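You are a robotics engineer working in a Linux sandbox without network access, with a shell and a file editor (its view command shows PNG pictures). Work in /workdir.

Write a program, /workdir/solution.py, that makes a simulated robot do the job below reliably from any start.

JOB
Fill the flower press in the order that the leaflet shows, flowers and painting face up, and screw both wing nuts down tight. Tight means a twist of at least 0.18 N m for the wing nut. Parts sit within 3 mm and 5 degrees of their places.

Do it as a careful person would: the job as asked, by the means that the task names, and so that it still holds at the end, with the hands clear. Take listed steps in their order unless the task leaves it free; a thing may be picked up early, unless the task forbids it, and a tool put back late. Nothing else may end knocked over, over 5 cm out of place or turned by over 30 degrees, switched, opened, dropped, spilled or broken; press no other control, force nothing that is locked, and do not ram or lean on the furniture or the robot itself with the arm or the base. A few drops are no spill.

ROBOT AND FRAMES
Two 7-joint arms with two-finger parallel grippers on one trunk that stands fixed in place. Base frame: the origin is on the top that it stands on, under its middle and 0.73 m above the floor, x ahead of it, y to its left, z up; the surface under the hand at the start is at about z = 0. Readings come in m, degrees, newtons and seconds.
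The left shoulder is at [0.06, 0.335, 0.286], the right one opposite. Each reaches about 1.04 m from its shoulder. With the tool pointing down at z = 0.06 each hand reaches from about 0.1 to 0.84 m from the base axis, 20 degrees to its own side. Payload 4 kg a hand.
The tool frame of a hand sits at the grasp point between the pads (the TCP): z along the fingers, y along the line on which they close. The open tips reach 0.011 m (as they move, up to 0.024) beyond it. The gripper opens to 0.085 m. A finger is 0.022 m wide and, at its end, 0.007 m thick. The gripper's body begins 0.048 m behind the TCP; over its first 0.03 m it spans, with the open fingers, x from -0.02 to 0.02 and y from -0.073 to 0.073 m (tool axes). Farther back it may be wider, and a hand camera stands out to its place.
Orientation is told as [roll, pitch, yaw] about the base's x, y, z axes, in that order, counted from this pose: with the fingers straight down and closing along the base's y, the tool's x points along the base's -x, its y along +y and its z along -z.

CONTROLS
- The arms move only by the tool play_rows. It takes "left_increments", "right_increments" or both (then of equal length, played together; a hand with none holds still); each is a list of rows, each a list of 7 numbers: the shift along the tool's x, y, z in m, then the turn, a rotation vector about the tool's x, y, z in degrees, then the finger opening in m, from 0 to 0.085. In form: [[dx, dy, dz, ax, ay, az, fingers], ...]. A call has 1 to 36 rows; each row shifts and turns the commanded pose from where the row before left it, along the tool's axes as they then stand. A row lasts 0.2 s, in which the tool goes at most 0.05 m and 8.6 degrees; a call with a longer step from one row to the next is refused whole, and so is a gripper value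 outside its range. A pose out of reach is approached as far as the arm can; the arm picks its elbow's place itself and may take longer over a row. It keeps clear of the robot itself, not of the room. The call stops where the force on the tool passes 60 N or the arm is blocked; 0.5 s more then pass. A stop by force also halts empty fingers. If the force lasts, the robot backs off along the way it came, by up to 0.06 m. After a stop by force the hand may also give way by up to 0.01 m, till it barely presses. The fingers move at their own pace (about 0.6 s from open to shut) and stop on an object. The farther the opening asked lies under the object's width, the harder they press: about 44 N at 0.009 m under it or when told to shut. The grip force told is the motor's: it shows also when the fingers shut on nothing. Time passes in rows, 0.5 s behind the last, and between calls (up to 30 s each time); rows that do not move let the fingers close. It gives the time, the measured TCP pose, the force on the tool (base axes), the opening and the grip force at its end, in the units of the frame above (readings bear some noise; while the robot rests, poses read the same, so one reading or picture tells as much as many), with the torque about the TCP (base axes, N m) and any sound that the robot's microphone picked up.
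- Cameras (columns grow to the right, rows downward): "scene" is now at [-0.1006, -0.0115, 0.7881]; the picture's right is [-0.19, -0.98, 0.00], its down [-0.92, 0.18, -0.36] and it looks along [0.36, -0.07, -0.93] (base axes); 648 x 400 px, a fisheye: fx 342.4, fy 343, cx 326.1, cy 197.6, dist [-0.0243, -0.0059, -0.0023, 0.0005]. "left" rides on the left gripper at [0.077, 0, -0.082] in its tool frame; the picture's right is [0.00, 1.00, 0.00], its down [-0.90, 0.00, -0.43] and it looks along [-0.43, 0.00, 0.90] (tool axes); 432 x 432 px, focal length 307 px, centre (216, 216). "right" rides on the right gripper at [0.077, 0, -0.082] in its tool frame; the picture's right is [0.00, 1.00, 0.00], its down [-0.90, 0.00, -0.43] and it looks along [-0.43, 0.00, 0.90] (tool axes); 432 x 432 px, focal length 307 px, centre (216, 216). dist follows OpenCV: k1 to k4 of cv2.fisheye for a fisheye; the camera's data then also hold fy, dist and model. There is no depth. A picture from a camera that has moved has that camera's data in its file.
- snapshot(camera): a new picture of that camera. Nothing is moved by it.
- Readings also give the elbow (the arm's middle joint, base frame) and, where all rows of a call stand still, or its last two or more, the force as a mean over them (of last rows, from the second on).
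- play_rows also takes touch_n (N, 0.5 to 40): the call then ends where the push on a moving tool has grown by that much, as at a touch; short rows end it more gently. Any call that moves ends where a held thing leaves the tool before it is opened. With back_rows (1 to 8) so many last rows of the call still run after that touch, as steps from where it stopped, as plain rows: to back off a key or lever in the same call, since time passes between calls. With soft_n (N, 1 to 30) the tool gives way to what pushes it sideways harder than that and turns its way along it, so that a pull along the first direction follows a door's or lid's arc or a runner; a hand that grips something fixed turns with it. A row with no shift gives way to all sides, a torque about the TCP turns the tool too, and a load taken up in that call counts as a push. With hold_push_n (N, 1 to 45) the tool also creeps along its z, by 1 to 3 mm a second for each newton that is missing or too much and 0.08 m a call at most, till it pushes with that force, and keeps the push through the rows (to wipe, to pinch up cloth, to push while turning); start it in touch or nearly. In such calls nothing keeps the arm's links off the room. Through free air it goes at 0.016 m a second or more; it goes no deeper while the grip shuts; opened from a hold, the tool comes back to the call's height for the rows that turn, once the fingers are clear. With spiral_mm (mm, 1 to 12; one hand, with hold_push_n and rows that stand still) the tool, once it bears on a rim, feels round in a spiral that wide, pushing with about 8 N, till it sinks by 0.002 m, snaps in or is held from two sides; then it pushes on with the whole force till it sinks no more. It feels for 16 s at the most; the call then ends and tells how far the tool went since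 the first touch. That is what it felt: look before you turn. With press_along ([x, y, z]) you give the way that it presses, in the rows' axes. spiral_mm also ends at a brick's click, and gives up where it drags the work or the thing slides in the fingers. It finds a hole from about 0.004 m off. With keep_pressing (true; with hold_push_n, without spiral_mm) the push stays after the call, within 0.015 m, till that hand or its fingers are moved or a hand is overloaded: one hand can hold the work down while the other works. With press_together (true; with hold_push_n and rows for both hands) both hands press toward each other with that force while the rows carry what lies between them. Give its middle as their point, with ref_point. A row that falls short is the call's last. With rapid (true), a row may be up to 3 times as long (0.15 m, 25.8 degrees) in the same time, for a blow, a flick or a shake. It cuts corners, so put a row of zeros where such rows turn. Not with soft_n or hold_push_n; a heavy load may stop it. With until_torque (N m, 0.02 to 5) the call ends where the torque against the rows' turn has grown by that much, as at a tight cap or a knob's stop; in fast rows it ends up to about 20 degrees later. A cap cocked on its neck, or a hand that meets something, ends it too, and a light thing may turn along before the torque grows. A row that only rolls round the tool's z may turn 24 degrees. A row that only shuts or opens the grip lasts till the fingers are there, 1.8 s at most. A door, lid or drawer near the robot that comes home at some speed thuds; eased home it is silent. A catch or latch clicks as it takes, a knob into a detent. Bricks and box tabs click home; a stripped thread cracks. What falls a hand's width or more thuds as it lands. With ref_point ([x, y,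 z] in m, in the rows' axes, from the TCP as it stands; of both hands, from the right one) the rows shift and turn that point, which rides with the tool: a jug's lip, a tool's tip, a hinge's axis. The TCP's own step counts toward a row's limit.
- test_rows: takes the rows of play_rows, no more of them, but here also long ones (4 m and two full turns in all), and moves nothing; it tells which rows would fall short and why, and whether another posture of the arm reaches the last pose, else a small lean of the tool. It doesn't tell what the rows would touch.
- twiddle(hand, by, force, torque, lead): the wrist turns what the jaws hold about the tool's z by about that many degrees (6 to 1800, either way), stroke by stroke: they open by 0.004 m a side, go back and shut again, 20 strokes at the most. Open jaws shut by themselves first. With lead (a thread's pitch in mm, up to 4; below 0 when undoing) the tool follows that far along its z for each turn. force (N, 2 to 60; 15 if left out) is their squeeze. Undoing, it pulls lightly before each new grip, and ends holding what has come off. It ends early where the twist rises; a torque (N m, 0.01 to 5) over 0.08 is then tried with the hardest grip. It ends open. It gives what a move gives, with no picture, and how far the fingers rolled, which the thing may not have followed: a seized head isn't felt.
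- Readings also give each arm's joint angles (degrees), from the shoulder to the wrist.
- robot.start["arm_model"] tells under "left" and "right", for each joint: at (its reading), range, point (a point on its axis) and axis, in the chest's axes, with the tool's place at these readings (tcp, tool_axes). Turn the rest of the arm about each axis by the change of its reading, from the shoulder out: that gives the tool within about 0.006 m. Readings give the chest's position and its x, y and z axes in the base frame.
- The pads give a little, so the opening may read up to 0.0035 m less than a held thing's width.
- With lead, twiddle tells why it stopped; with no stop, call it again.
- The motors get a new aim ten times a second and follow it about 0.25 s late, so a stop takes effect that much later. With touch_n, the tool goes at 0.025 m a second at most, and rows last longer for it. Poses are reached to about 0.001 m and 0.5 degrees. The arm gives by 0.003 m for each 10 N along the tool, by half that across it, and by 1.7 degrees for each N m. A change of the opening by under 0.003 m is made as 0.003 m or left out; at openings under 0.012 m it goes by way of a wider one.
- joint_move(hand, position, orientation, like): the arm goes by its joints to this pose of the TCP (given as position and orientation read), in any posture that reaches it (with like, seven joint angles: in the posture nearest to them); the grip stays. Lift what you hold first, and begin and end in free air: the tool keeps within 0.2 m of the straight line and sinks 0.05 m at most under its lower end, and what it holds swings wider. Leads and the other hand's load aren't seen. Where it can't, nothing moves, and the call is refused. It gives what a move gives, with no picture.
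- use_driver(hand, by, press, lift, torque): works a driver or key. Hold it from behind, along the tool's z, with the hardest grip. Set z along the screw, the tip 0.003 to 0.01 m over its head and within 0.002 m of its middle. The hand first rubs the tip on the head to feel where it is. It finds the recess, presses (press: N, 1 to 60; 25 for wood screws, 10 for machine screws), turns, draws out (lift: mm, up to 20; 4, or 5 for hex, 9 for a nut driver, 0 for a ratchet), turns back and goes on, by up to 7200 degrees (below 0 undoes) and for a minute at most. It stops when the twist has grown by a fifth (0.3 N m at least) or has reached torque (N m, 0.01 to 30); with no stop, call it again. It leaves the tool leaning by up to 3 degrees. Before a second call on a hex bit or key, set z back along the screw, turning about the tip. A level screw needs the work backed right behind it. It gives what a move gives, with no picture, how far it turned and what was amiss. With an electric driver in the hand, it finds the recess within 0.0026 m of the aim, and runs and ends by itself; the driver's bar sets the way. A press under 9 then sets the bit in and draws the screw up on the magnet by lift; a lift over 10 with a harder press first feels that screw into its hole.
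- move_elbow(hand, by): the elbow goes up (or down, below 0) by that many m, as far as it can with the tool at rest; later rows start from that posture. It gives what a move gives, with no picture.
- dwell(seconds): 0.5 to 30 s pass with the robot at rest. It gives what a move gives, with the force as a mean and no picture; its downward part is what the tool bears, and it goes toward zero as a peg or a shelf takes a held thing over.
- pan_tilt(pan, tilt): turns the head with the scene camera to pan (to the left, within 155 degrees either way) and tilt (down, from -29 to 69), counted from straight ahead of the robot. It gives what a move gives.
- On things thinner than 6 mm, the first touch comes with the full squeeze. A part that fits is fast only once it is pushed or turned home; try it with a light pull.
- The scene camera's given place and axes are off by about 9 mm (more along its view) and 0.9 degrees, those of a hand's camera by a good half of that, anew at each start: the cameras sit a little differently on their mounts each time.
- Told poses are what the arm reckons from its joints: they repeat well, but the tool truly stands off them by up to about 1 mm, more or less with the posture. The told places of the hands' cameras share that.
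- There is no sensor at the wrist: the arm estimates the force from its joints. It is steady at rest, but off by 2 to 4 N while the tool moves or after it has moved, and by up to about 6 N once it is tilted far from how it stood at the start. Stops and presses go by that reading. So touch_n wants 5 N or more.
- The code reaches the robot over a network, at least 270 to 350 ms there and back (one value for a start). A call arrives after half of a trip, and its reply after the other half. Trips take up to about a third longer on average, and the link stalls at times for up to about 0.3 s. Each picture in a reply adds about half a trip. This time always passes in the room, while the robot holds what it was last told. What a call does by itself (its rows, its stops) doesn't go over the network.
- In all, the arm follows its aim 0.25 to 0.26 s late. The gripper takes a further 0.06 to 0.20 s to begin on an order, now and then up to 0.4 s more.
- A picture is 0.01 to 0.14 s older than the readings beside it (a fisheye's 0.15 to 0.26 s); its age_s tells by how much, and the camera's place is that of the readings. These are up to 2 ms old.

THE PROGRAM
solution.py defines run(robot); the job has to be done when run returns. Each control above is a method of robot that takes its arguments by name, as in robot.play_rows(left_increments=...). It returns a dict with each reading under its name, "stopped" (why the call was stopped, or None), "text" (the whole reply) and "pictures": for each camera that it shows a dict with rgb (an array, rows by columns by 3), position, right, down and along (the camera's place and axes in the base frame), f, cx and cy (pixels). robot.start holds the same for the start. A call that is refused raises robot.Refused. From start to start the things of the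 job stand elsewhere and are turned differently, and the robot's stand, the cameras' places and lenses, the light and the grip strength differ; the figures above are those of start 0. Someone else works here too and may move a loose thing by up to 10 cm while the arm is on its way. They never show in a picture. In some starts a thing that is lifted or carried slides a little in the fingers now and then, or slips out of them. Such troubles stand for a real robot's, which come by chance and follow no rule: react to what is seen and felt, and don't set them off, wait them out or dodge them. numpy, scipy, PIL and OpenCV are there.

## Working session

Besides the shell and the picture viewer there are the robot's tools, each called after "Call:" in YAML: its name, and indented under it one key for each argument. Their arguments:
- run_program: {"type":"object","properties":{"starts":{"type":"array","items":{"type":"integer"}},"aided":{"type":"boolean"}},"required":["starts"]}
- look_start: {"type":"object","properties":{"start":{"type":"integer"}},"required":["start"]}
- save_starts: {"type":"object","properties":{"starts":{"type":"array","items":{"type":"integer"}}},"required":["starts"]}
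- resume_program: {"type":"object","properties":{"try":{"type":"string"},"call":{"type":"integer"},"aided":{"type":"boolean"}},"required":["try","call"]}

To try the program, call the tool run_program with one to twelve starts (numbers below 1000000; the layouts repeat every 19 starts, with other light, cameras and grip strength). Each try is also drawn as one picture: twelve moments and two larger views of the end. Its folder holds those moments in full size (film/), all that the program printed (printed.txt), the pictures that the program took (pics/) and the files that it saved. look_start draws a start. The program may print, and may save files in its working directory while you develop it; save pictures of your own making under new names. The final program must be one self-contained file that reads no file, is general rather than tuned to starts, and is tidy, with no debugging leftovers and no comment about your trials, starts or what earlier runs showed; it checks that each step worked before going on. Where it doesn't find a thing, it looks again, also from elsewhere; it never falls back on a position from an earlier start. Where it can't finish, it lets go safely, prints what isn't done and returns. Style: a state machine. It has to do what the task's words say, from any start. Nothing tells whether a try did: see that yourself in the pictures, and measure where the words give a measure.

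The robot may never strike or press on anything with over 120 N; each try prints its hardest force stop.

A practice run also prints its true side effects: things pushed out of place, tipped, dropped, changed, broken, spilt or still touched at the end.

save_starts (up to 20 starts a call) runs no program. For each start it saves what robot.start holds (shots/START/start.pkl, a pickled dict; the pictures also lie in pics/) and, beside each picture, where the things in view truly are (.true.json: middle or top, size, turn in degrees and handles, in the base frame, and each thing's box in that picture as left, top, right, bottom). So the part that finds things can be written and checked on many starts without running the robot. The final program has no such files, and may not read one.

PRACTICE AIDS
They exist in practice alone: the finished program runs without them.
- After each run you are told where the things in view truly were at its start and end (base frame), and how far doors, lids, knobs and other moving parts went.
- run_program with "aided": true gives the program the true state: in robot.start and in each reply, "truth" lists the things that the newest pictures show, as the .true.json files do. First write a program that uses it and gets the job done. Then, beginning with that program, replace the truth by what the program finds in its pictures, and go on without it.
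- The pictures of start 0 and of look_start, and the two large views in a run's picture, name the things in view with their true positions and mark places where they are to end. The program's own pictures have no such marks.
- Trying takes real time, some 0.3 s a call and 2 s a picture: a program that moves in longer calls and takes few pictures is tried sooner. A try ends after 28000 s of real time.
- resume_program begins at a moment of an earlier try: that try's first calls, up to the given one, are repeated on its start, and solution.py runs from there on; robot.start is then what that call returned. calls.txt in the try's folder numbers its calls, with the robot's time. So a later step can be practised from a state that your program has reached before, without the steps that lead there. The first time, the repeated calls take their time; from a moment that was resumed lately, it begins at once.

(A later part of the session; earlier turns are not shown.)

```bash
cd /workdir && cat src/d_arm.py src/e_plan.py
```

```text
# ---------------------------------------------------------------- the arms

SHOULDER = np.array([0.06, 0.335, 0.286])
UPPER_ARM, WRIST_TO_TCP = 0.42, 0.3095
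NEAREST, FARTHEST = 0.257, 0.712    # of the wrist from the shoulder
USUAL_POSTURE = np.array([-45, 15, 0, 98, 0, 67, 140])
MOST_ROWS = 36
TOUCH = 6.0                         # N


class Trouble(Exception):
    """A step didn't work out; the state machine decides how to go on."""


class Slipped(Trouble):
    """The part has left the fingers."""


def tool_at(x, y, z, yaw, pitch=0.0, roll=0.0):
    return shift(x, y, z) @ turn(yaw, pitch, roll) @ TOOL_DOWN


class Arm:
    """One arm with its gripper and camera. It keeps track of the commanded pose, aim."""

    def __init__(self, robot, name):
        self.robot, self.name, self.side = robot, name, 1 if name == "left" else -1
        self.shoulder = SHOULDER * [1, self.side, 1]
        self.reply = robot.start
        self.aim = self.measured()
        self.opening = WIDE_OPEN
        self.holding = False
        self.mount = np.zeros(7)
        self.table = None
        self.view = None
        self.parked = False

    def reading(self, name):
        return self.reply[f"{self.name}_{name}"]

    def measured(self):
        return tool_at(*self.reading("position"), *self.reading("orientation")[::-1])

    def look(self):
        """Takes a picture at rest. Its camera data tell the tool's pose best, so aim follows them."""
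        picture = self.robot.snapshot(camera=self.name)["pictures"][self.name]
        self.view = View(picture, self.mount, self.reading("grip_width"), self.table)
        self.aim = self.view.tool
        return self.view

    # -- reach

    def wrist(self, tool):
        return tool[:3, 3] - WRIST_TO_TCP * tool[:3, 2] - self.shoulder

    def bearing(self, tool):
        x, y, _ = self.wrist(tool)
        return np.degrees(np.arctan2(y, x))

    def twist(self, tool):
        """The tool's yaw against the arm's bearing, within the span of the last joint."""
        return (self.side * (heading(tool @ TOOL_DOWN) - self.bearing(tool)) + 48) % 360 - 48

    def twisted(self, x, y, z, twist, pitch=0.0):
        """The tool pose at this place that has about this twist."""
        bearing = self.bearing(tool_at(x, y, z, 0))
        return tool_at(x, y, z, bearing + self.side * twist, pitch)

    def strain(self, tool):
        """0 for an easy pose, more towards the joints' limits, infinite beyond them."""
        stretch, twist = np.linalg.norm(self.wrist(tool)), self.twist(tool)
        if not (NEAREST < stretch < FARTHEST and -32 < twist < 296
                and np.linalg.norm(self.wrist(tool) - UPPER_ARM * UP) > 0.35):
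            return np.inf
        return (max(0, NEAREST + 0.025 - stretch, stretch - FARTHEST + 0.06) / 0.025
                + max(0, 10 - twist, twist - 275) / 25)

    def coordinates(self, tool):
        roll, pitch, _ = Rotation.from_matrix((tool @ TOOL_DOWN)[:3, :3]).as_euler("xyz", degrees=True)
        return np.r_[tool[:3, 3], self.bearing(tool) + self.side * self.twist(tool), pitch, roll]

    def clear_of_shoulder(self, tool):
        """The pose, pushed outwards till the elbow needn't fold too far or tip over the shoulder."""
        wrist = self.wrist(tool)
        room = max(0, (NEAREST - 0.002) ** 2 - wrist[2] ** 2, 0.365 ** 2 - (wrist[2] - UPPER_ARM) ** 2)
        return shift(*unit(wrist[:2]) * max(0, np.sqrt(room) - np.linalg.norm(wrist[:2]))) @ tool

    def path(self, goals, pace, start=None):
        """Tool poses through the goals, one for each row, pace m apart at most."""
        poses = [self.aim if start is None else start]
        for goal in goals:
            first, last = self.coordinates(poses[-1]), self.coordinates(goal)
            if np.linalg.norm(step_between(poses[-1], goal)[3:]) < np.radians(12):
                last[3] = first[3] + (last[3] - first[3] + 180) % 360 - 180
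            change = last - first
            count = int(max(np.linalg.norm(change[:3]) / pace, np.abs(change[3:]).sum() / 8.2)) + 1
            way = [self.clear_of_shoulder(tool_at(*(first + change * i / count))) for i in range(1, count)]
            for tool in (*way, goal):
                before, step = poses[-1], step_between(poses[-1], tool)
                parts = int(np.linalg.norm(step[:3]) / (1.3 * pace)) + 1
                poses += [nudged(before, step * i / parts) for i in range(1, parts)] + [tool]
        return poses

    def rows(self, poses):
        steps = [step_between(start, end) for start, end in zip(poses, poses[1:])]
        return [[*step[:3].tolist(), *np.degrees(step[3:]).tolist(), self.opening] for step in steps]

    def reaches(self, goals):
        """Asks the robot whether the arm gets through these poses from where it is."""
        poses = self.path(goals, 0.03)
        poses = poses[:-1:len(poses) // (MOST_ROWS - 1) + 1] + poses[-1:]
        reply = self.robot.test_rows(**{f"{self.name}_increments": self.rows(poses)})
        return "fall short" not in reply["text"]

    # -- moving

    def play(self, poses, **options):
        """Plays the rows through these poses. Gives why the arm stopped early, or None."""
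        self.parked = False
        for first in range(0, len(poses) - 1, MOST_ROWS):
            part = poses[first:first + MOST_ROWS + 1]
            self.reply = self.robot.play_rows(**{f"{self.name}_increments": self.rows(part)}, **options)
            self.aim, stopped = part[-1], self.reply["stopped"]
            if stopped or not self.is_at(self.aim):
                self.aim = self.measured()
            if self.holding and not self.grips():
                self.holding = False
                raise Slipped("the part has slipped out of the fingers")
            if stopped:
                return stopped
        return None

    def is_at(self, tool):
        off = step_between(tool, self.measured())
        return np.linalg.norm(off[:3]) < 0.0025 and np.linalg.norm(off[3:]) < np.radians(1.3)

    def go(self, *goals, pace=0.035):
        """Moves through free air and comes to rest at the last goal."""
        for ahead in (goals, goals[-1:]):
            stopped = self.play(self.path(ahead, pace) + [goals[-1]] * 2)
            if stopped:
                raise Trouble(stopped)
            if self.is_at(goals[-1]):
                return
        raise Trouble(f"the {self.name} arm doesn't reach its goal")

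    def travel(self, goal, height):
        """Rises to this height, crosses over and sinks to the goal."""
        height = max(height, goal[2, 3])
        way = [at_height(self.aim, height)] if self.aim[2, 3] < height - 0.005 else []
        if goal[2, 3] < height - 0.005:
            way.append(at_height(goal, height))
        self.go(*way, goal)

    def hop(self, goal):
        """Makes a correction too small for the arm to follow, by way of a little lift."""
        self.play([self.aim, raised(goal, 0.005), raised(goal, 0.005), goal, goal, goal])

    def feel(self, goal, force=TOUCH):
        """Moves slowly towards the goal; tells whether something was touched on the way."""
        return self.play(self.path([goal], 0.005) + [goal], touch_n=force) is not None

    def set_fingers(self, opening):
        self.holding = self.holding and opening <= self.opening
        self.opening = float(np.clip(opening, 0, WIDE_OPEN))
        self.play([self.aim] * 3)

    def grips(self):
        return (self.reading("finger_force") > 4
                and self.reading("grip_width") > self.opening + 0.0007)

    def park(self):
        """Takes the hand out of the way and the arm back to its usual posture."""
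        if self.parked:
            return
        x, y, z = 0.33, 0.62 * self.side, 0.26
        goal, twist = self.twisted(x, y, z, 40), self.twist(self.aim)
        wound_up = twist < 20 and self.reading("joint angles")[6] < 0
        self.travel(self.twisted(x, y, z, twist) if wound_up else goal, 0.14)
        if np.abs(self.reading("joint angles") - USUAL_POSTURE).max() > 60:
            self.reply = self.robot.joint_move(hand=self.name, position=[x, y, z], like=USUAL_POSTURE.tolist(),
                                               orientation=[0, 0, heading(goal @ TOOL_DOWN)])
            self.aim = self.measured()
        self.parked = True



# ---------------------------------------------------------------- planning

CARRY_HEIGHT = 0.105        # of a carried part's underside
PITCHES = (-24, -16, -8, 0, 8, 16, 22, 28)


@dataclass
class Grip:
    arm: Arm
    hold: np.ndarray        # the tool's pose in the part's frame
    target: np.ndarray      # the part's place, in the frame of the press
    cost: float


def hold_on(kind, part, yaw, pitch):
    """The tool's pose, in the part's frame, for taking the part across its width."""
    width, thickness = kind.size[1:]
    corner = FINGER_HALF_WIDTH * np.sin(np.radians(abs(pitch)))
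    floor = 0.0095 if part[2, 3] - thickness > 0.012 else 0.003 if kind is TOP else 0.0
    depth = min({WASHER: 0.0038, NUT: 0.0055}.get(kind, thickness + 0.0025), part[2, 3] - floor - corner)
    return tool_at(0, 0, -depth, yaw, pitch) @ shift(z=-tip_reach(width))


def tips_below(kind, hold):
    """How far the fingertips stand out below a part that is held like this."""
    corners = [[x, 0, tip_reach(kind.size[1])] for x in (-FINGER_HALF_WIDTH, FINGER_HALF_WIDTH)]
    return max(0.0, -kind.size[2] - apply(hold, corners)[:, 2].min())


def side_looks(grip, kind, placed, press, model):
    """Tool poses, one to either side of the press, at which the camera sees past the held part."""
    arm, looks = grip.arm, []
    along = levelled(placed @ grip.hold @ TOOL_DOWN)[:3, :3]

    def merit(part):
        view = arm.view.moved_to(part @ grip.hold, kind.size[1])
        outline = model(apply(inverse(press), view.eye))
        seen = view.sees(apply(press, outline.point), [slab(part, kind.size, 0.003)], border=12)
        bolts = [seen[outline.label == label].mean() for label in ("bolt+", "bolt-") if label in outline.label]
        return min(bolts) + seen.mean() - 0.15 * arm.strain(view.tool) - 6 * part[2, 3]

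    for side in (1, -1):
        parts = [at_height(shift(*along @ [back, side * aside, 0]) @ placed, height + kind.size[2])
                 for back in np.arange(-0.03, 0.08, 0.015) for aside in (0.07, 0.085, 0.1)
                 for height in (CARRY_HEIGHT, CARRY_HEIGHT + 0.025)]
        parts = [part for part in parts if np.isfinite(arm.strain(part @ grip.hold))]
        best = [part @ grip.hold for part in sorted(parts, key=merit, reverse=True)[:12:3]]
        looks += itertools.islice((tool for tool in best if arm.reaches([tool])), 1)
    return sorted(looks, key=lambda look: apart(look, arm.aim))


def camera_over(tool, place):
    """The tool pose, shifted level till its camera stands over this x, y."""
    return shift(*(place[:2] - (tool @ CAMERA_IN_TOOL)[:2, 3])) @ tool


def bolt_looks(arm, tool, tip):
    """Pairs of poses, turned like the tool, that show a bolt's tip from opposite sides; the best first."""
    def cost(look):
        view = arm.view.moved_to(look, arm.opening)
        ring = Box(look, (-0.018, -0.012, 0.0), (0.018, 0.012, 0.03))
        return arm.strain(look) if view.sees(tip[None], [ring], border=25)[0] else np.inf

    pairs = []
    for yaw, away in itertools.product(range(0, 180, 30), (0.055, 0.04)):
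        aside = levelled(tool)[:3, :3] @ apply(turn(yaw), [0, away, 0])
        pair = [arm.clear_of_shoulder(camera_over(tool, tip + side * aside)) for side in (1, -1)]
        askew = np.linalg.norm(np.mean([(look @ CAMERA_IN_TOOL)[:2, 3] for look in pair], 0) - tip[:2])
        pairs.append((sum(map(cost, pair)) / 4 + 60 * askew - 20 * apart(*pair) + min(yaw, 180 - yaw) / 300, pair))
    return [sorted(pair, key=lambda look: apart(look, arm.aim))
            for cost, pair in sorted(pairs, key=lambda pair: pair[0]) if np.isfinite(cost)]


def crowding(tool, opening, obstacles):
    """0 where the hand keeps well clear of these points, more the nearer it comes."""
    if not len(obstacles):
        return 0.0
    return 3 * max(0.0, 1 - min(box.distance(obstacles) for box in hand_boxes(tool, opening)) / 0.015)


def vantages(arm, place, distance):
    """Tool poses from which the camera looks down on this place, with what each costs."""
    for twist, pitch in itertools.product(range(0, 281, 20), (0, 12, 24)):
        tool = arm.twisted(*place[:2], 0, twist, pitch)
        camera = tool @ CAMERA_IN_TOOL
        eye = place - distance * camera[:3, :3] @ unit(np.array([0, -0.15, 1]))
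        tool = shift(*(eye - camera[:3, 3])) @ tool
        turning = abs(arm.twist(tool) - arm.twist(arm.aim))
        yield arm.strain(tool) + turning / 300 + (24 - pitch) / 100, tool
```

```bash
cd /workdir && cat src/c_find.py src/b_vision.py
```

```text
# ---------------------------------------------------------------- finding parts

WORK_AREA = ((0.02, 0.62), (-0.82, 0.92))
CELL = 0.0025


def patch_scores(layers, size):
    """How well a patch of this size stands out on all four sides, at each cell.

    The layers are likeness, likeness weighted by brightness, and being in view.
    """
    length, width = (2 * int(round(side / CELL / 2 - 0.7)) + 1 for side in size[:2])
    mean = lambda window: cv2.blur(layers, window, borderType=cv2.BORDER_CONSTANT)
    inside = mean((length, width))
    in_view = np.maximum(inside[..., 2], 1e-3)
    level = np.maximum(inside[..., 1], 1e-3) / in_view
    contrasts = []
    for strip, away, axis in ((mean((length, 2)), width // 2 + 3, 0), (mean((2, width)), length // 2 + 3, 1)):
        for outside in (np.roll(strip, -away, axis), np.roll(strip, away - 1, axis)):
            contrast = 1 - outside[..., 1] / np.maximum(outside[..., 2], 1e-3) / level
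            contrasts.append(np.where(outside[..., 2] > 0.3, contrast, 0.3))
    contrast = (np.min(contrasts, 0) + np.mean(contrasts, 0)) / 2
    return inside[..., 0] / np.sqrt(in_view) * contrast * (in_view > 0.55)


def candidates(view, kind, height, blinds=(), least=0.25):
    """Level poses at which a patch of this kind's tint and size stands out, best first."""
    points = grid(*(np.arange(*span, CELL) for span in WORK_AREA), height)
    seen = view.sees(points, blinds)
    colours = view.colours(points)
    member = likeness(colours, kind.tint) * seen
    rows, columns = np.nonzero(cv2.blur(member, (9, 9)) > 0.5)
    if not len(rows):
        return []
    layers = np.dstack([member, member * np.exp(2 * colours[..., 2]), seen]).astype(np.float32)
    middle = np.array([columns.min() + columns.max(), rows.min() + rows.max()]) / 2
    side = int(np.hypot(np.ptp(columns), np.ptp(rows))) + 50
    found = []
    for yaw in range(0, 180, 5):
        axes = turn(yaw)[:2, :2]
        to_grid = np.c_[axes, middle - axes @ [side / 2, side / 2]]
        score = patch_scores(cv2.warpAffine(layers, to_grid, (side, side),
                                            flags=cv2.INTER_LINEAR | cv2.WARP_INVERSE_MAP), kind.size)
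        for row, column in np.argwhere((score > least) & (score == cv2.dilate(score, np.ones((15, 15))))):
            x, y = points[0, 0, :2] + CELL * (to_grid @ [column, row, 1])
            found.append((score[row, column], x, y, yaw))
    best = []
    for _, x, y, yaw in sorted(found, reverse=True):
        if not any(slab(other, kind.size, 0.012).covers((x, y)) for other in best):
            best.append(shift(x, y, height) @ turn(yaw))
    return best


def painted_share(view, frame, kind, xs, ys, blinds=()):
    """The share of a patch of the face that lacks the kind's tint; nan where it is out of view."""
    points = apply(frame, grid(np.linspace(*xs, 24), np.linspace(*ys, 12)))
    seen = view.sees(points, blinds)
    if seen.mean() < 0.4:
        return np.nan
    return 1 - likeness(view.colours(points), kind.tint, 0.15)[seen].mean()


def head_first(view, frame, kind):
    """The frame with x towards the head of the picture on the face, or None if none shows."""
    ways = (frame, frame @ turn(180))
    shares = [painted_share(view, way, kind, *kind.mark) for way in ways]
    return ways[int(np.argmax(shares))] if abs(shares[0] - shares[1]) > 0.12 else None


def along_wings(view, frame):
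    """A nut's frame with x along its wings, and how clearly they show."""
    yaws = np.arange(-90, 90, 3)
    crest = np.array([[side * r, aside, z] for aside in (0, -0.0035, 0.0035)
                      for r, z in WING_CREST for side in (-1, 1)])
    steel = likeness(view.colours(np.array([apply(frame @ turn(yaw), crest) for yaw in yaws])), STEEL, 0.17)
    on, left, right = (part.mean(1) for part in np.split(steel, 3, axis=1))
    score = sum(weight * np.roll(on - (left + right) / 4, by) for by, weight in enumerate((1, 2, 3, 2, 1), -2)) / 9
    return frame @ turn(yaws[score.argmax()]), score.max()


def has_edges(kind, fit):
    """Whether the edges of this kind of part were found where the fit has them."""
    if kind in RINGS:
        return fit.shows("rim", 8, 0.6) and fit.shows("bore", 12, 0.6)
    details = {BASE: ("bolt+", "bolt-"), BLOCK: ("end+", "end-")}.get(kind, ("hole+", "hole-"))
    shown = [fit.shows(label, 6, 0.45) for label in details if fit.support(label)[0] >= 6]
    return (fit.shows("", 50, 0.7) and fit.shows("side", 25, 0.6) and fit.shows("end", 6, 0.6)
            and any(shown) and (all(shown) or kind is BASE))


def shows_held(kind, fit):
    """Whether enough of a part in the fingers was found to tell how it sits."""
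    if kind in RINGS:
        return fit.shows("", 24, 0.55) and fit.shows("rim", 6, 0.4)
    return fit.shows("", 40, 0.65) and (fit.shows("hole", 12, 0.6) or fit.shows("end", 6, 0.6))


def is_part(kind, fit, blinds=()):
    """Whether a fit shows this kind of part, by its edges and its colour."""
    if not has_edges(kind, fit):
        return False
    if kind in RINGS:
        face = circle_edge((0, 0, 0), (BORE_RADIUS + kind.size[1] / 2) / 2, FACE_EDGE, "").point
        red, blue, _ = np.median(fit.matches[0].view.colours(apply(fit.frame, face)[None])[0], 0)
        return 0.06 < red < 0.45 and -0.14 < blue < 0.3
    length, width = 0.45 * kind.size[0], 0.42 * kind.size[1]
    painted = painted_share(fit.matches[0].view, fit.frame, kind, (-length, length), (-width, width), blinds)
    return (0.08 < painted < 0.55) if kind is TOP else painted < (0.25 if kind is PAD else 0.5)


def lying_heights(kind):
    """Heights at which the face of a loose part is to be looked for."""
    return [kind.size[2] + floor for floor in ((REST_HEIGHT, 0.0) if kind in SHEETS else (0.0,))]


def measure_part(view, kind, guess, blinds=()):
    """The fit of a loose part that lies near guess, level if that fits, or None."""
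    if kind in RINGS:
        fit = fit_outline([view], part_model(kind), guess, play(0.003, 0.0004, 0.3, 0.3), (5, 3, 2, 2), blinds)
        if not is_part(kind, fit):
            return None
        if kind is NUT:
            fit.frame, clearness = along_wings(view, fit.frame)
            return fit if clearness > 0.3 else None
        return fit
    for slack in (play(0.01, 0.004, 0.3, 5), play(0.015, 0.015, 10, 6)):
        fit = fit_outline([view], part_model(kind), guess, slack, blinds=blinds)
        if is_part(kind, fit, blinds) and -0.008 < fit.frame[2, 3] - kind.size[2] < 0.07:
            return fit
    return None


def measure_bolt(views, foot, stack):
    """The fit of a bolt that stands near this frame and sticks out of the stack."""
    def model(eye):
        face = circle_edge((0, 0, BOLT_LENGTH), BOLT_RADIUS - BOLT_CHAMFER, FACE_EDGE, "face")
        return Outline.join([face, *bolt_outline(0, stack + 0.006, eye)[:3]])

    fits = [fit_outline(views, model, foot, play(0.002, 0.0015, 0.05, 0.05), (2.5, 2, 2), start=foot @ shift(x, y))
            for x, y in itertools.product((-0.001, 0, 0.001), repeat=2)]
    return max(fits, key=lambda fit: fit.support("face")[1] + fit.support()[1])


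def spot_rings(view, kind, blinds=()):
    """Fits of the washers or nuts on the pegs of the blocks in the view."""
    guesses = [at_height(levelled(block.frame @ shift(x)), PEG_HEIGHT + kind.size[2])
               for block in spot_parts(view, BLOCK, blinds) for x in (-PEG_X, PEG_X)]
    return [fit for guess in guesses if (fit := measure_part(view, kind, guess, blinds))]


def spot_parts(view, kind, blinds=(), heights=None):
    """Fits of all loose parts of this kind in the view."""
    if kind in RINGS:
        return spot_rings(view, kind, blinds)
    fits = []
    for height in heights or lying_heights(kind):
        for guess in candidates(view, kind, height, blinds):
            if all(apart(guess, other.frame) > 0.03 for other in fits):
                fit = measure_part(view, kind, guess, blinds)
                if fit and all(apart(fit.frame, other.frame) > 0.03 for other in fits):
                    fits.append(fit)
    return fits


def likely_places(view, kind, blinds=()):
    """Rough poses of this kind of part in a picture from afar, the likeliest first."""
    places = candidates(view, kind, lying_heights(kind)[0], blinds, least=0.3 if kind in BLOTTERS else 0.5)
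    if kind in (TOP, BASE, PAD):
        painted = lambda place: painted_share(view, place, kind, (-0.04, 0.04), (-0.018, 0.018)) > 0.1
        places = [place for place in places if painted(place) == (kind is TOP)]
    return places[:4]

# ---------------------------------------------------------------- pictures

def log_colour(rgb):
    logs = np.log(np.maximum(rgb, 0) + 4.0)
    green = logs[..., 1]
    return np.stack([logs[..., 0] - green, logs[..., 2] - green, green], -1)


class View:
    """A picture, the camera that took it and what is known to stand in its way."""

    def __init__(self, picture, mount=np.zeros(7), opening=None, table=None):
        self.image = np.asarray(picture["rgb"], np.float32)
        axes = np.stack([picture["right"], picture["down"], picture["along"]], 1)
        self.told = pose(Rotation.from_matrix(axes).as_matrix(), picture["position"])
        self.told_focal = np.array([picture["f"], picture.get("fy", picture["f"])])
        self.centre = np.array([picture["cx"], picture["cy"]])
        self.fisheye = picture.get("dist")
        self.remount(mount)
        self.tool = self.told @ inverse(CAMERA_IN_TOOL)
        self.blinds = [] if opening is None else finger_boxes(self.tool, opening)
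        self.table = self.table_colour() if table is None else table

    def remount(self, mount):
        """Corrects the told camera: shift, rotation vector and change of focal length."""
        self.camera = nudged(self.told, mount)
        self.eye = self.camera[:3, 3]
        self.focal = self.told_focal * (1 + mount[6])

    def moved_to(self, tool, opening):
        """What a hand's camera would have in view from there."""
        view = copy.copy(self)
        view.camera = tool @ inverse(self.tool) @ self.camera
        view.eye, view.tool, view.blinds = view.camera[:3, 3], tool, finger_boxes(tool, opening)
        return view

    def table_colour(self):
        colours = log_colour(self.image[::3, ::3]).reshape(-1, 3)
        green = (colours[:, 0] < -0.06) & (colours[:, 1] < 0.05) & (colours[:, 2] > 4.0)
        return np.median(colours[green] if green.any() else colours, 0)

    def project(self, points):
        local = (points - self.eye) @ self.camera[:3, :3]
        across, depth = local[..., :2], np.maximum(local[..., 2:], 1e-4)
        if self.fisheye is None:
            return self.centre + self.focal * across / depth
        angle = np.arctan2(np.linalg.norm(across, axis=-1, keepdims=True), depth)
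        angle = angle * (1 + sum(k * angle ** (2 * i + 2) for i, k in enumerate(self.fisheye)))
        return self.centre + self.focal * angle * unit(across)

    def sample(self, pixels):
        flat = np.clip(pixels, -9, 9999).astype(np.float32).reshape(pixels.shape[0], -1, 2)
        colours = cv2.remap(self.image, flat, None, cv2.INTER_CUBIC, borderMode=cv2.BORDER_REPLICATE)
        return colours.reshape(*pixels.shape[:-1], 3)

    def colours(self, points):
        """Tint and log brightness at these points, against the table's."""
        return log_colour(self.sample(self.project(points))) - self.table

    def sees(self, points, blinds=(), border=3):
        pixels = self.project(points)
        limit = np.array(self.image.shape[1::-1]) - 1 - border
        seen = ((pixels > border) & (pixels < limit)).all(-1)
        for box in (*self.blinds, *blinds):
            seen[seen] = ~box.hides(points[seen], self.eye)
        return seen


def likeness(colours, tint, spread=0.11):
    """1 where the colours have this tint, falling to 0 away from it."""
    off = (colours[..., :2] - tint) / [spread, 1.3 * spread]
    return 1 / (1 + (off ** 2).sum(-1) ** 3)


# ---------------------------------------------------------------- outlines

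FACE_EDGE, WOOD_EDGE, METAL_EDGE, RIM_EDGE = range(4)


@dataclass
class Outline:
    """Points on a part's edges, in its frame. The points of one edge share a label."""
    point: np.ndarray
    tangent: np.ndarray
    outward: np.ndarray
    style: np.ndarray
    label: np.ndarray

    @staticmethod
    def of(point, tangent, outward, style, label):
        spread = lambda value: np.broadcast_to(np.asarray(value, float), point.shape)
        return Outline(point, spread(tangent), spread(outward),
                       np.full(len(point), style), np.full(len(point), label, "U8"))

    @staticmethod
    def join(outlines):
        return Outline(*map(np.concatenate, zip(*(vars(each).values() for each in outlines))))

    def only(self, chosen):
        return Outline(*(values[chosen] for values in vars(self).values()))


def sign_of(number):
    return "-" if number < 0 else "+"


def line_edge(start, end, spacing, outward, style, label, eye=None, radius=0.0):
    """A straight edge; with a radius, the silhouette of a rod round it."""
    start, end = np.asarray(start, float), np.asarray(end, float)
    points = np.linspace(start, end, max(2, int(np.linalg.norm(end - start) / spacing) + 1))
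    if radius:
        normal = unit(np.cross(end - start, eye - start))
        outward = normal * np.sign(normal @ outward)
        points = points + radius * outward
    return Outline.of(points, unit(end - start), outward, style, label)


def circle_edge(centre, radius, style, label, hole=False, angles=np.arange(0, 360, 15)):
    angles = np.radians(angles)
    radial = np.stack([np.cos(angles), np.sin(angles), 0 * angles], 1)
    return Outline.of(centre + radius * radial, np.cross(UP, radial), -radial if hole else radial,
                      style, label)


def slab_outline(kind, eye):
    """The rim of a sheet's face, or the silhouette of a board."""
    half, rounding = np.array([*kind.size[:2], 0]) / 2, kind.rounding
    edges = []
    for axis, sign in itertools.product((0, 1), (-1, 1)):
        outward, along = sign * np.eye(3)[axis], np.eye(3)[1 - axis]
        middle = outward * (half[axis] - rounding) - UP * rounding
        if kind.rounding and eye @ outward > half[axis]:
            middle[2] = rounding + kind.feet - kind.size[2]
        reach = along * (half[1 - axis] - 0.004)
        edges.append(line_edge(middle - reach, middle + reach, 0.003, outward,
                               WOOD_EDGE if kind.rounding else FACE_EDGE,
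                               ("end", "side")[axis] + sign_of(sign), eye, rounding))
    return edges


def bolt_outline(x, bottom, eye):
    """The silhouette of the bolt at x on the base, from the height bottom up."""
    label, shoulder = "bolt" + sign_of(x), BOLT_LENGTH - BOLT_CHAMFER
    away = np.array([x - eye[0], -eye[1], 0.0])
    edges = [line_edge((x, 0, bottom), (x, 0, shoulder - 0.0005), 0.0015, side * np.cross(UP, away),
                       METAL_EDGE, label, eye, BOLT_RADIUS) for side in (-1, 1)]
    angles = np.arange(-75, 76, 15)
    steep = np.linalg.norm(away) * np.cos(np.radians(angles)) < eye[2] - BOLT_LENGTH
    angles = angles + np.degrees(np.arctan2(away[1], away[0]))
    return edges + [
        circle_edge((x, 0, shoulder), BOLT_RADIUS, METAL_EDGE, label, angles=angles[steep]),
        circle_edge((x, 0, BOLT_LENGTH), BOLT_RADIUS - BOLT_CHAMFER, METAL_EDGE, label,
                    angles=angles[~steep])]


def bolt_boxes(base):
    reach = BOLT_RADIUS + 0.0008
    return [Box(base, (x - reach, -reach, 0), (x + reach, reach, BOLT_LENGTH + 0.0008))
            for x in BOLTS]


def press_model(stack=0.0, bare=BOLTS):
    """The base's silhouette and its bare bolts, under a stack of this height."""
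    blinds = bolt_boxes(np.eye(4)) + [slab(shift(x, 0, BOLT_LENGTH + 0.01), (0.034, 0.034, 0.022))
                                      for x in BOLTS if x not in bare]
    if stack:
        blinds.append(slab(shift(z=stack), (*PAD.size[:2], stack), 0.0015))
    if stack > 0.035:
        blinds.append(slab(shift(z=stack), TOP.size, 0.0015))

    def model(eye):
        outline = Outline.join(slab_outline(BASE, eye))
        outline = outline.only(~np.any([box.hides(outline.point, eye) for box in blinds], 0))
        return Outline.join([outline] + [edge for x in bare for edge in bolt_outline(x, stack + 0.004, eye)])
    return model


def part_model(kind):
    """Gives the edges of a part that an eye (in the part's frame) can see."""
    def block(eye):
        outline = Outline.join(slab_outline(kind, eye))
        pegs = [Box(shift(x), low, high) for x in (-PEG_X, PEG_X)
                for low, high in (((-0.011, -0.011, 0.008), (0.011, 0.011, 0.014)),
                                  ((-0.017, -0.004, 0.014), (0.017, 0.004, 0.028)))]
        return outline.only(~np.any([box.hides(outline.point, eye) for box in pegs], 0))

    def ring(eye):
        angles = np.arange(0, 360, 10)
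        outline = Outline.join([circle_edge((0, 0, 0), kind.size[1] / 2, FACE_EDGE, "rim", angles=angles),
                                circle_edge((0, 0, 0), BORE_RADIUS, FACE_EDGE, "bore", hole=True)])
        wings = [Box(side, low, high) for side in (turn(0), turn(180)) if kind is NUT
                 for low, high in (((0.0055, -0.002, -0.001), (0.0165, 0.002, 0.004)),
                                   ((0.008, -0.002, 0.004), (0.0165, 0.002, 0.01)))]
        return outline.only(~np.any([box.hides(outline.point, eye) for box in wings], 0)) if wings else outline

    def layer(eye):
        return Outline.join(slab_outline(kind, eye) + [
            circle_edge((x, 0, 0), HOLE_RADIUS, FACE_EDGE, "hole" + sign_of(x), hole=True) for x in BOLTS])

    return {BASE: press_model(), BLOCK: block, WASHER: ring, NUT: ring}.get(kind, layer)


# ---------------------------------------------------------------- fitting outlines

@dataclass
class Match:
    """Where the points of an outline were found in a view."""
    view: View
    outline: Outline
    pixel: np.ndarray
    normal: np.ndarray
    found: np.ndarray

    def misses(self, frame):
        """Pixels between each projected point and the edge found for it."""
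        projected = self.view.project(apply(frame, self.outline.point))
        return ((projected - self.pixel) * self.normal).sum(1)


def match_edges(view, model, frame, reach, blinds=()):
    """Searches across each visible edge point, reach pixels to either side."""
    outline = model(apply(inverse(frame), view.eye))
    outline = outline.only(view.sees(apply(frame, outline.point), blinds, border=4))
    if not len(outline.point):
        return None
    pixel = view.project(apply(frame, outline.point))
    along = unit(view.project(apply(frame, outline.point + 1e-4 * outline.tangent)) - pixel)
    normal = along[:, ::-1] * [1, -1]
    outward = view.project(apply(frame, outline.point + 1e-4 * outline.outward)) - pixel
    normal *= np.sign((outward * normal).sum(1, keepdims=True))

    offsets = np.arange(-reach - 1, reach + 1.01, 0.5)
    profile = view.sample(pixel[:, None, None] + offsets[:, None, None] * normal[:, None, None]
                          + np.array([[-0.8], [0.0], [0.8]]) * along[:, None, None]).mean(2)
    change = np.linalg.norm(profile[:, 2:] - profile[:, :-2], axis=2)
    redness = 250 * (profile[..., 0] - profile[..., 1]) / (profile[..., 0] + profile[..., 1] + 30)
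    wooden = outline.style == WOOD_EDGE
    change[wooden] = (redness[:, :-2] - redness[:, 2:])[wooden]

    middle = change[:, 1:-1]
    peaks = ((middle >= change[:, :-2]) & (middle > change[:, 2:])
             & (middle > np.maximum(4.0, 0.4 * middle.max(1, keepdims=True))))
    best = (peaks * middle * np.exp(-0.5 * (offsets[2:-2] / reach) ** 2)).argmax(1)
    if reach < 4:
        # Of edges close together, a face ends at the innermost and metal at the outermost.
        best = np.where(outline.style == FACE_EDGE, peaks.argmax(1), best)
        best = np.where(outline.style == METAL_EDGE,
                        peaks.shape[1] - 1 - peaks[:, ::-1].argmax(1), best)
    before, at, after = (change[np.arange(len(best)), best + i] for i in range(3))
    offset = offsets[best + 2] + np.clip(
        0.25 * (before - after) / np.minimum(before - 2 * at + after, -1e-6), -0.5, 0.5)
    return Match(view, outline, pixel + offset[:, None] * normal, normal, peaks.any(1))


@dataclass
class Fit:
    frame: np.ndarray
    matches: list

    def hits(self, match):
        return match.found & (abs(match.misses(self.frame)) < 0.9)

    def support(self, label=""):
        """How many points of these edges are in view, and the share of them that was found."""
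        hits = [hit for match in self.matches
                for hit in self.hits(match)[np.char.startswith(match.outline.label, label)]]
        return len(hits), (np.mean(hits) if hits else 0.0)

    def shows(self, label, points=8, share=0.5):
        count, found = self.support(label)
        return count >= points and found >= share


def play(across, height, tilt, yaw):
    """How far a pose may be off its guess: m across and in height, degrees of tilt and yaw."""
    return np.r_[across, across, height, np.radians([tilt, tilt, yaw])]


def fit_outline(views, model, guess, slack, reaches=(9, 6, 3.5, 2.5, 2), blinds=(), start=None):
    """The pose near guess at which the model's edges lie on those of the pictures."""
    frame, matches = guess if start is None else start, []
    for reach in reaches:
        matches = [match for view in views
                   if (match := match_edges(view, model, frame, reach, blinds))]
        if not matches:
            break
        found = np.concatenate([match.found for match in matches])
        misses = lambda at: np.concatenate([match.misses(at) for match in matches])[found]
        slopes = np.stack([misses(nudged(frame, 1e-5 * axis)) - misses(frame)
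                           for axis in np.eye(6)], 1) / 1e-5
        scale = 0.25 * reach
        for _ in range(4):
            miss = misses(frame)
            weighted = slopes.T / (1 + (miss / scale) ** 2) / (2 * scale) ** 2
            pull = weighted @ miss + step_between(guess, frame) / slack ** 2
            frame = nudged(frame, -np.linalg.solve(weighted @ slopes + np.diag(slack ** -2.0), pull))
    return Fit(frame, matches)
```

```bash
cd /workdir && cat dev.py rs.py x5.py build.sh ed.py nt.sh; ls; ls runs 2>/dev/null | tail -30
```

```text
# ---- development tail
import pickle,time,traceback
np.set_printoptions(precision=2,suppress=True,linewidth=200)
LOG=[]; STATE=['']
def desc(f): return '%s y%.1f s%.1f'%(np.round(f[:3,3]*1e3,1),heading(f),slope(f))
def sup(f): return ' '.join('%s%d/%.2f'%(l,*f.support(l)) for l in sorted({str(x) for m in f.matches for x in m.outline.label}))
_look=Arm.look
def look(self):
    v=_look(self); LOG.append((STATE[0],self.name,dict(rgb=v.image.astype(np.uint8),right=v.told[:3,0],down=v.told[:3,1],along=v.told[:3,2],position=v.told[:3,3],f=v.told_focal[0],cx=v.centre[0],cy=v.centre[1]),self.reading('grip_width'),self.mount.copy(),self.table,snap(JOB[0]))); return v
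Arm.look=look
JOB=[None]
def snap(j):
    g=j.grip
    return dict(leaflet=j.leaflet,press=j.press,stack=j.stack,steps=[k.name for k in j.steps],part=j.part,grip=g and (g.arm.name,g.hold.copy(),g.target),places={k.name:v for k,v in j.places.items()},
      arms=[(a.mount,a.table,a.opening,a.holding,a.parked,a.aim) for a in j.arms],extra={k:(v if k!='bare' else {q.name:list(w) for q,w in v.items()}) for k,v in vars(j).items() if k in EXTRA})
EXTRA=('bare','troubles')
def wrap(name):
    f=getattr(Job,name)
    def g(self,*a):
        STATE[0]=name; n0=len(LOG)
        STATES.append((name,NCALL[0],snap(self)))
        try: return f(self,*a)
        finally:
            t=max(x.reply['time'] for x in self.arms); s=''
            try:
              if name=='plan': s='%s %s %s pitch %.0f cost %.1f'%(self.kind.name,desc(self.part),self.grip.arm.name,slope(self.grip.hold),self.grip.cost)
              if name=='take': s='w %.4f f %.1f'%(self.grip.arm.reading('grip_width'),self.grip.arm.reading('finger_force'))+(' '+desc(self.last_press[0].frame)+' '+sup(self.last_press[0]) if self.kind in RINGS else '')
              if name in('carry','carry_ring'): s='%s hold %s | %s'%(desc(self.press),desc(self.grip.hold),' || '.join(desc(f.frame)+' '+sup(f) for f in self.last_press))
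              if name=='line_up': s='miss %.2f'%(self.last_miss*1e3)
              if name=='thread': s='moved %s %s'%(self.last_moved[:3]*1e3,np.degrees(self.last_moved[3:]))
              if name=='check_layer': s='%s %s off %s %s | %s'%(self.last_check[0],desc(self.press),self.last_check[2][:3]*1e3,np.degrees(self.last_check[2][3:]),sup(self.last_check[1]))
            except Exception as e: s='?'+repr(e)
            NOTES.append('%.0f c%d %s [%d:%d] %s'%(t,NCALL[0],name,n0,len(LOG),s))
    g.__name__=name; setattr(Job,name,g)
CALLS=[];NOTES=[];STATES=[];NCALL=[0]
for n in 'read_leaflet calibrate_cameras find_press find_part plan approach take carry carry_ring line_up thread lay_down check_layer start_nut recover finish'.split():
    if hasattr(Job,n): wrap(n)
class Counted:
    def __init__(s,r): s.r=r
    def __getattr__(s,n):
        a=getattr(s.r,n)
        if callable(a) and n!='Refused':
            def f(*x,**k):
                NCALL[0]+=1; r=a(*x,**k)
                if n!='snapshot': CALLS.append('#%d %s %s %s\n%s'%(NCALL[0],STATE[0],n,{q:(len(v) if 'increments' in q else v) for q,v in k.items()},r['text']))
                return r
            return f
        return a
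RESUME=None
def restore(j,name,e):
    K={k.name:k for k in (*SHEETS,TOP,BASE,BLOCK,*RINGS)}
    j.leaflet,j.press,j.stack,j.part=e['leaflet'],e['press'],e['stack'],e['part']
    j.steps=[K[n] for n in e['steps']]; j.places={K[n]:v for n,v in e['places'].items()}
    for a,s in zip(j.arms,e['arms']):
        a.mount,a.table,a.opening,a.holding,a.parked,_=s; a.look()
    if e['grip']: j.grip=Grip(j.arms[e['grip'][0]=='right'],e['grip'][1],e['grip'][2],0)
    for k,v in e['extra'].items(): setattr(j,k,{K[n]:w for n,w in v.items()} if k=='bare' else v)
    j.read_leaflet=getattr(j,name)
def run(robot):
    c=Counted(robot)
    if RESUME:
        NCALL[0]=RESUME[1]; c.start=c.dwell(seconds=.5)
    JOB[0]=j=Job(c)
    if RESUME: restore(j,RESUME[0],RESUME[2])
    try: j.run()
    finally:
        pickle.dump((LOG,STATES),open('log.pkl','wb')); open('replies.txt','w').write('\n'.join(CALLS)); open('notes.txt','w').write('\n'.join(NOTES)+'\n')
# usage: rs.py RUN CALL STATE [tails]  -> builds solution.py that resumes there
import sys,pickle,os,base64
L,S=pickle.load(open(f'runs/{sys.argv[1]}/log.pkl','rb'))
st=[s for s in S if s[1]==int(sys.argv[2])]
pick=[s for s in st if s[0]==sys.argv[3]] or st
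s=(sys.argv[3],)+pick[-1][1:]
open('rs_tail.py','w').write('\nimport base64\nRESUME=pickle.loads(base64.b64decode(%r))\n'%base64.b64encode(pickle.dumps(s)))
os.system('./build.sh dev.py rs_tail.py '+' '.join(sys.argv[4:]))
print([x[0] for x in st])

def xshow(arm,tag):
    r=arm.reply; m=arm.measured()
    ex=[l[:60] for l in r['text'].split('\n') if not l.startswith(('left','right_','right joints','time','chest','head'))]
    print(tag,'t%.0f'%r['time'],np.round(m[:3,3]*1e3,1),'tw%.1f'%arm.twist(m),'F',arm.reading('force'),'Mz',arm.reading('moment')[2],arm.reading('grip_width'),*ex)
def xroll(arm,deg,sink=0,step=22.5,**k):
    n=int(np.ceil(abs(deg)/step)); a=arm.aim
    poses=[a,a@shift(z=sink)]+[a@shift(z=sink)@turn(deg*i/n) for i in range(1,n+1)]
    arm.reply=arm.robot.play_rows(**{arm.name+'_increments':arm.rows(poses+poses[-1:])},**k)
    arm.aim=arm.measured() if arm.reply['stopped'] else poses[-1]
def xmeasure(self,views,guess):
    nut=fit_outline(views,part_model(NUT),guess,play(.002,.002,.3,.3),(5,3,2,2))
    fr,cl=along_wings(views[-1],nut.frame)
    rim=circle_edge((0,0,0),.0115,FACE_EDGE,'rim',angles=np.arange(0,360,10))
    w=fit_outline(views,lambda eye:rim,at_height(nut.frame,self.press[2,3]+.0405),play(.0006,.0015,.3,.3),(4,2.5,2),[Box(nut.frame,(-.0075,-.0075,-.008),(.0075,.0075,0)),Box(nut.frame,(-.017,-.002,-.008),(.017,.002,.01))])
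    print('  nut',desc(nut.frame),sup(nut),'wing %.0f %.2f'%(heading(fr)-heading(nut.frame),cl),'washer',desc(w.frame),sup(w),'gap %.2f'%(1e3*(nut.frame[2,3]-.008-w.frame[2,3])))
    return fr,nut.frame[2,3]-.008-w.frame[2,3]
def start_nut(self):
    arm=self.grip.arm
    t=arm.feel(raised(arm.aim,-.010)); xshow(arm,'feel %s'%t)
    hold=hold_on(NUT,shift(z=.06),0,0); hold=self.grip.hold
    xroll(arm,180,.0012); xshow(arm,'turn')
    arm.aim=arm.aim
    for i in range(20):
        nut=arm.aim@inverse(hold)
        arm.holding=False; arm.opening=.042; arm.play([arm.aim,raised(arm.aim,.001 if i==0 else 0),raised(arm.aim,.001 if i==0 else 0)])
        v1=arm.look(); xroll(arm,-180); v2=arm.look()
        nut,gap=xmeasure(self,[v1,v2],levelled(raised(nut,.001 if i==0 else 0)))
        if gap<.0011: break
        hold=hold_on(NUT,nut,0,0); nut=same_way(levelled(nut),arm.aim@TOOL_DOWN)
        print('   off',np.round(step_between(arm.aim,nut@hold)[:3]*1e3,1))
        arm.go(nut@hold); arm.set_fingers(0); xroll(arm,180,.0005); xshow(arm,'turn')
    self.part=nut
    return self.tighten
def tighten(self): return None
Job.start_nut=start_nut; wrap('start_nut'); Job.tighten=tighten; wrap('tighten')
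#!/bin/bash
# usage: build.sh [tail files]
cd /workdir; cat src/[a-z]_*.py "$@" > solution.py; python3 -m py_compile solution.py
A,B,CA,C,CL,D,P,J=['/workdir/src/'+n+'.py' for n in 'a_head b_vision c_calib c_find c_leaflet d_arm e_plan f_job'.split()]
def sub(f,a,b,n=1):
    s=open(f).read(); assert s.count(a)>=1,(f,a); open(f,'w').write(s.replace(a,b,n))
def between(f,a,b,new):
    s=open(f).read(); i=s.index(a); j=s.index(b,i) if b else len(s); open(f,'w').write(s[:i]+new+s[j:])
#!/bin/bash
# compact notes
grep -v "${2:-find_part\|approach\|lay_down}" /workdir/runs/$1/notes.txt | sed 's/bolt/b/g; s/side/s/g; s/end/e/g' | cut -c1-${3:-150}
__pycache__
ba0.py
build.sh
cal0.pkl
col0.py
dev.py
dv.py
ed.py
explib.py
geo0.py
lf.py
lf2.py
lg.py
mont.py
mounts.pkl
nt.sh
pb.py
pics
rj.py
rs.py
rs_tail.py
runs
sc.py
shots
solution.py
src
start0
t1.py
t10.py
t11.py
t12.py
t13.py
t14.py
t15.py
t16.py
t17.py
t18.py
t19.py
t2.py
t20.py
t21.py
t3.py
t4.py
t5.py
t6.py
t7.py
t8.py
t9.py
tt.py
v
vis0.py
x1.py
x2.py
x3.py
x4.py
x5.py
002_start0
003_start0
004_start0
005_start13
005_start15
005_start8
006_start19
006_start20
006_start21
006_start22
006_start23
006_start24
007_start8
008_start1
008_start10
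008_start8
009_start1
010_start1
011_start1
011_start8
012_start1
012_start8
013_start1
013_start8
014_start8
015_start8
016_start8
017_start8
```

```bash
cd /workdir && ls runs/017_start8 runs/016_start8; cat runs/017_start8/printed.txt | cut -c1-220; tail -n +368 runs/017_start8/calls.txt | cut -c1-100 | head -90; cat tt.py | head -30
```

```text
runs/016_start8:
calls.txt
film
film.png
log.pkl
notes.txt
pics
printed.txt
replies.txt
solution.py

runs/017_start8:
calls.txt
film
film.png
log.pkl
notes.txt
pics
printed.txt
replies.txt
solution.py
feel True t633 [340.9  -0.2  89. ] tw69.5 F [0.2, 1.2, 2.1] Mz -0.02 0.0137 stopped in row 3 (right hand): the force on the tool changed
turn t636 [340.3   0.   88.3] tw249.7 F [-2.5, 0.9, 3.9] Mz 0.13 0.0137
  nut [340.1   0.4  71. ] y-19.9 s0.0 bore38/0.61 rim59/0.53 wing 0 0.49 washer [340.4   0.6  57.6] y-19.9 s0.0 rim48/0.67 gap 5.40
   off [ 1.4  0.8 -0.4]
turn t648 [339.8   1.8  88.7] tw250.1 F [1.2, 1.8, 0.6] Mz 0.06 0.0137
  nut [340.   -0.5  70.5] y160.1 s0.0 bore37/0.59 rim59/0.73 wing 0 0.69 washer [340.5  -0.2  56.2] y160.1 s0.0 rim48/0.46 gap 6.26
   off [ 0.1 -1.4 -0.3]
turn t660 [339.    0.4  88.8] tw250.2 F [1.5, 2.8, 0.5] Mz 0.21 0.0137
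  nut [339.1   0.1  69.9] y160.1 s0.0 bore38/0.53 rim59/0.61 wing 0 0.65 washer [339.   -0.1  56.6] y160.1 s0.0 rim49/0.61 gap 5.25
   off [0.5 0.4 0. ]
turn t673 [338.9   0.4  87.8] tw250.0 F [1.1, 2.9, 2.7] Mz 0.12 0.0137
  nut [338.8  -1.1  69.4] y160.1 s0.0 bore37/0.57 rim59/0.71 wing 3 0.67 washer [339.   -1.2  56.9] y160.1 s0.0 rim49/0.47 gap 4.53
   off [-0.1 -1.   0. ]
turn t685 [338.5   0.   88.1] tw247.0 F [-1.2, 3.2, 2.5] Mz 0.2 0.0137
  nut [337.4  -1.1  68.3] y163.1 s0.0 bore38/0.58 rim59/0.66 wing 3 0.68 washer [337.5  -1.1  55.5] y163.1 s0.0 rim49/0.45 gap 4.78
   off [ 1.5 -0.5  0.8]
turn t697 [337.2  -0.6  86.4] tw243.9 F [0.8, 3.0, 0.8] Mz 0.13 0.0137
  nut [337.1  -1.5  67. ] y166.1 s0.0 bore38/0.71 rim59/0.63 wing -3 0.68 washer [336.8  -0.9  55.2] y166.1 s0.0 rim49/0.47 gap 3.76
   off [ 0.1 -1.   0.5]
turn t710 [336.6  -1.2  85. ] tw247.2 F [-0.1, 3.5, 0.8] Mz 0.11 0.0137
  nut [336.1  -1.   66.6] y163.1 s0.0 bore38/0.71 rim59/0.54 wing -3 0.57 washer [336.2  -1.8  56.4] y163.1 s0.0 rim48/0.44 gap 2.22
   off [1.1 1.  0.4]
turn t722 [336.4  -0.2  83.7] tw250.3 F [0.5, 3.3, 1.9] Mz -0.01 0.0129
  nut [335.6  -1.3  65.5] y160.1 s0.0 bore37/0.57 rim59/0.47 wing -339 0.67 washer [335.2  -0.5  56.1] y160.1 s0.1 rim49/0.49 gap 1.34
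   off [ 0.4 -0.7  0.3]
turn t736 [335.2  -0.9  83.4] tw228.9 F [-1.1, 1.8, 2.2] Mz 0.06 0.0137
  nut [335.7  -0.8  65.6] y-178.9 s0.0 bore38/0.61 rim59/0.56 wing 357 0.51 washer [336.2  -1.3  56.2] y-178.9 s0.0 rim49/0.47 gap 1.46
   off [-0.  -0.1 -0.8]
turn t749 [335.7  -0.8  83.8] tw232.2 F [-0.5, 2.0, 1.0] Mz 0.06 0.0129
  nut [334.8  -0.8  66.6] y178.1 s0.0 bore38/0.63 rim59/0.56 wing -354 0.50 washer [334.9  -1.   57.1] y178.1 s0.0 rim49/0.63 gap 1.47
   off [ 0.9  0.5 -1.1]
turn t761 [334.1  -0.6  84.6] tw226.5 F [0.5, 2.2, 0.4] Mz 0.2 0.0129
  nut [334.2  -1.2  66.2] y-175.9 s0.0 bore38/0.61 rim59/0.59 wing 24 0.67 washer [334.4  -0.7  57.7] y-175.9 s0.0 rim50/0.60 gap 0.51
368 628.3 s play_rows
369 628.6 s snapshot
370 630.2 s dwell
371 630.5 s snapshot
372 630.9 s snapshot
373 632.7 s play_rows
374 636.4 s play_rows
375 637.6 s play_rows
376 638.0 s snapshot
377 641.5 s play_rows
378 641.8 s snapshot
379 643.4 s play_rows
380 645.1 s play_rows
381 648.4 s play_rows
382 649.8 s play_rows
383 650.2 s snapshot
384 653.7 s play_rows
385 654.0 s snapshot
386 655.6 s play_rows
387 657.2 s play_rows
388 660.5 s play_rows
389 662.2 s play_rows
390 662.5 s snapshot
391 666.0 s play_rows
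392 666.3 s snapshot
393 668.0 s play_rows
394 669.4 s play_rows
395 672.8 s play_rows
396 674.4 s play_rows
397 674.8 s snapshot
398 678.2 s play_rows
399 678.5 s snapshot
400 680.1 s play_rows
401 681.8 s play_rows
402 685.0 s play_rows
403 686.7 s play_rows
404 687.1 s snapshot
405 690.5 s play_rows
406 690.9 s snapshot
407 692.5 s play_rows
408 694.1 s play_rows
409 697.4 s play_rows
410 699.0 s play_rows
411 699.4 s snapshot
412 702.9 s play_rows
413 703.2 s snapshot
414 704.9 s play_rows
415 706.5 s play_rows
416 709.8 s play_rows
417 711.4 s play_rows
418 711.8 s snapshot
419 715.2 s play_rows
420 715.6 s snapshot
421 717.2 s play_rows
422 718.9 s play_rows
423 722.1 s play_rows
424 724.0 s play_rows
425 724.3 s snapshot
426 727.7 s play_rows
427 728.1 s snapshot
428 730.3 s play_rows
429 732.0 s play_rows
430 736.0 s play_rows
431 738.2 s play_rows
432 738.5 s snapshot
433 742.0 s play_rows
434 742.3 s snapshot
435 743.9 s play_rows
436 745.6 s play_rows
437 748.9 s play_rows
438 750.5 s play_rows
439 750.8 s snapshot
440 754.2 s play_rows
441 754.6 s snapshot
442 756.2 s play_rows
443 757.8 s play_rows
444 761.1 s play_rows
445 762.7 s play_rows
446 763.0 s snapshot
447 766.5 s play_rows
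448 766.8 s snapshot
import json,pickle,numpy as np
def truth(s):
    out=[]
    for c in ['scene','right','left']:
        for t in json.load(open(f'shots/{s}/pics/000_{c}.true.json'))['things']:
            if not any(o['name']==t['name'] and np.allclose(o['centre'],t['centre'],atol=.002) for o in out): out.append(t)
    return out
if __name__=='__main__':
  for s in range(19):
    T=truth(s); d=pickle.load(open(f'shots/{s}/start.pkl','rb'))
    print('---',s,d['left_position'],d['left_orientation'],d['right_position'],d['right_orientation'],d['head pan, tilt'], d['chest position'])
    for nm in sorted(set(t['name'] for t in T)):
        print('  ',nm,[ (t['centre'][:2],t['yaw']) for t in T if t['name']==nm])
```

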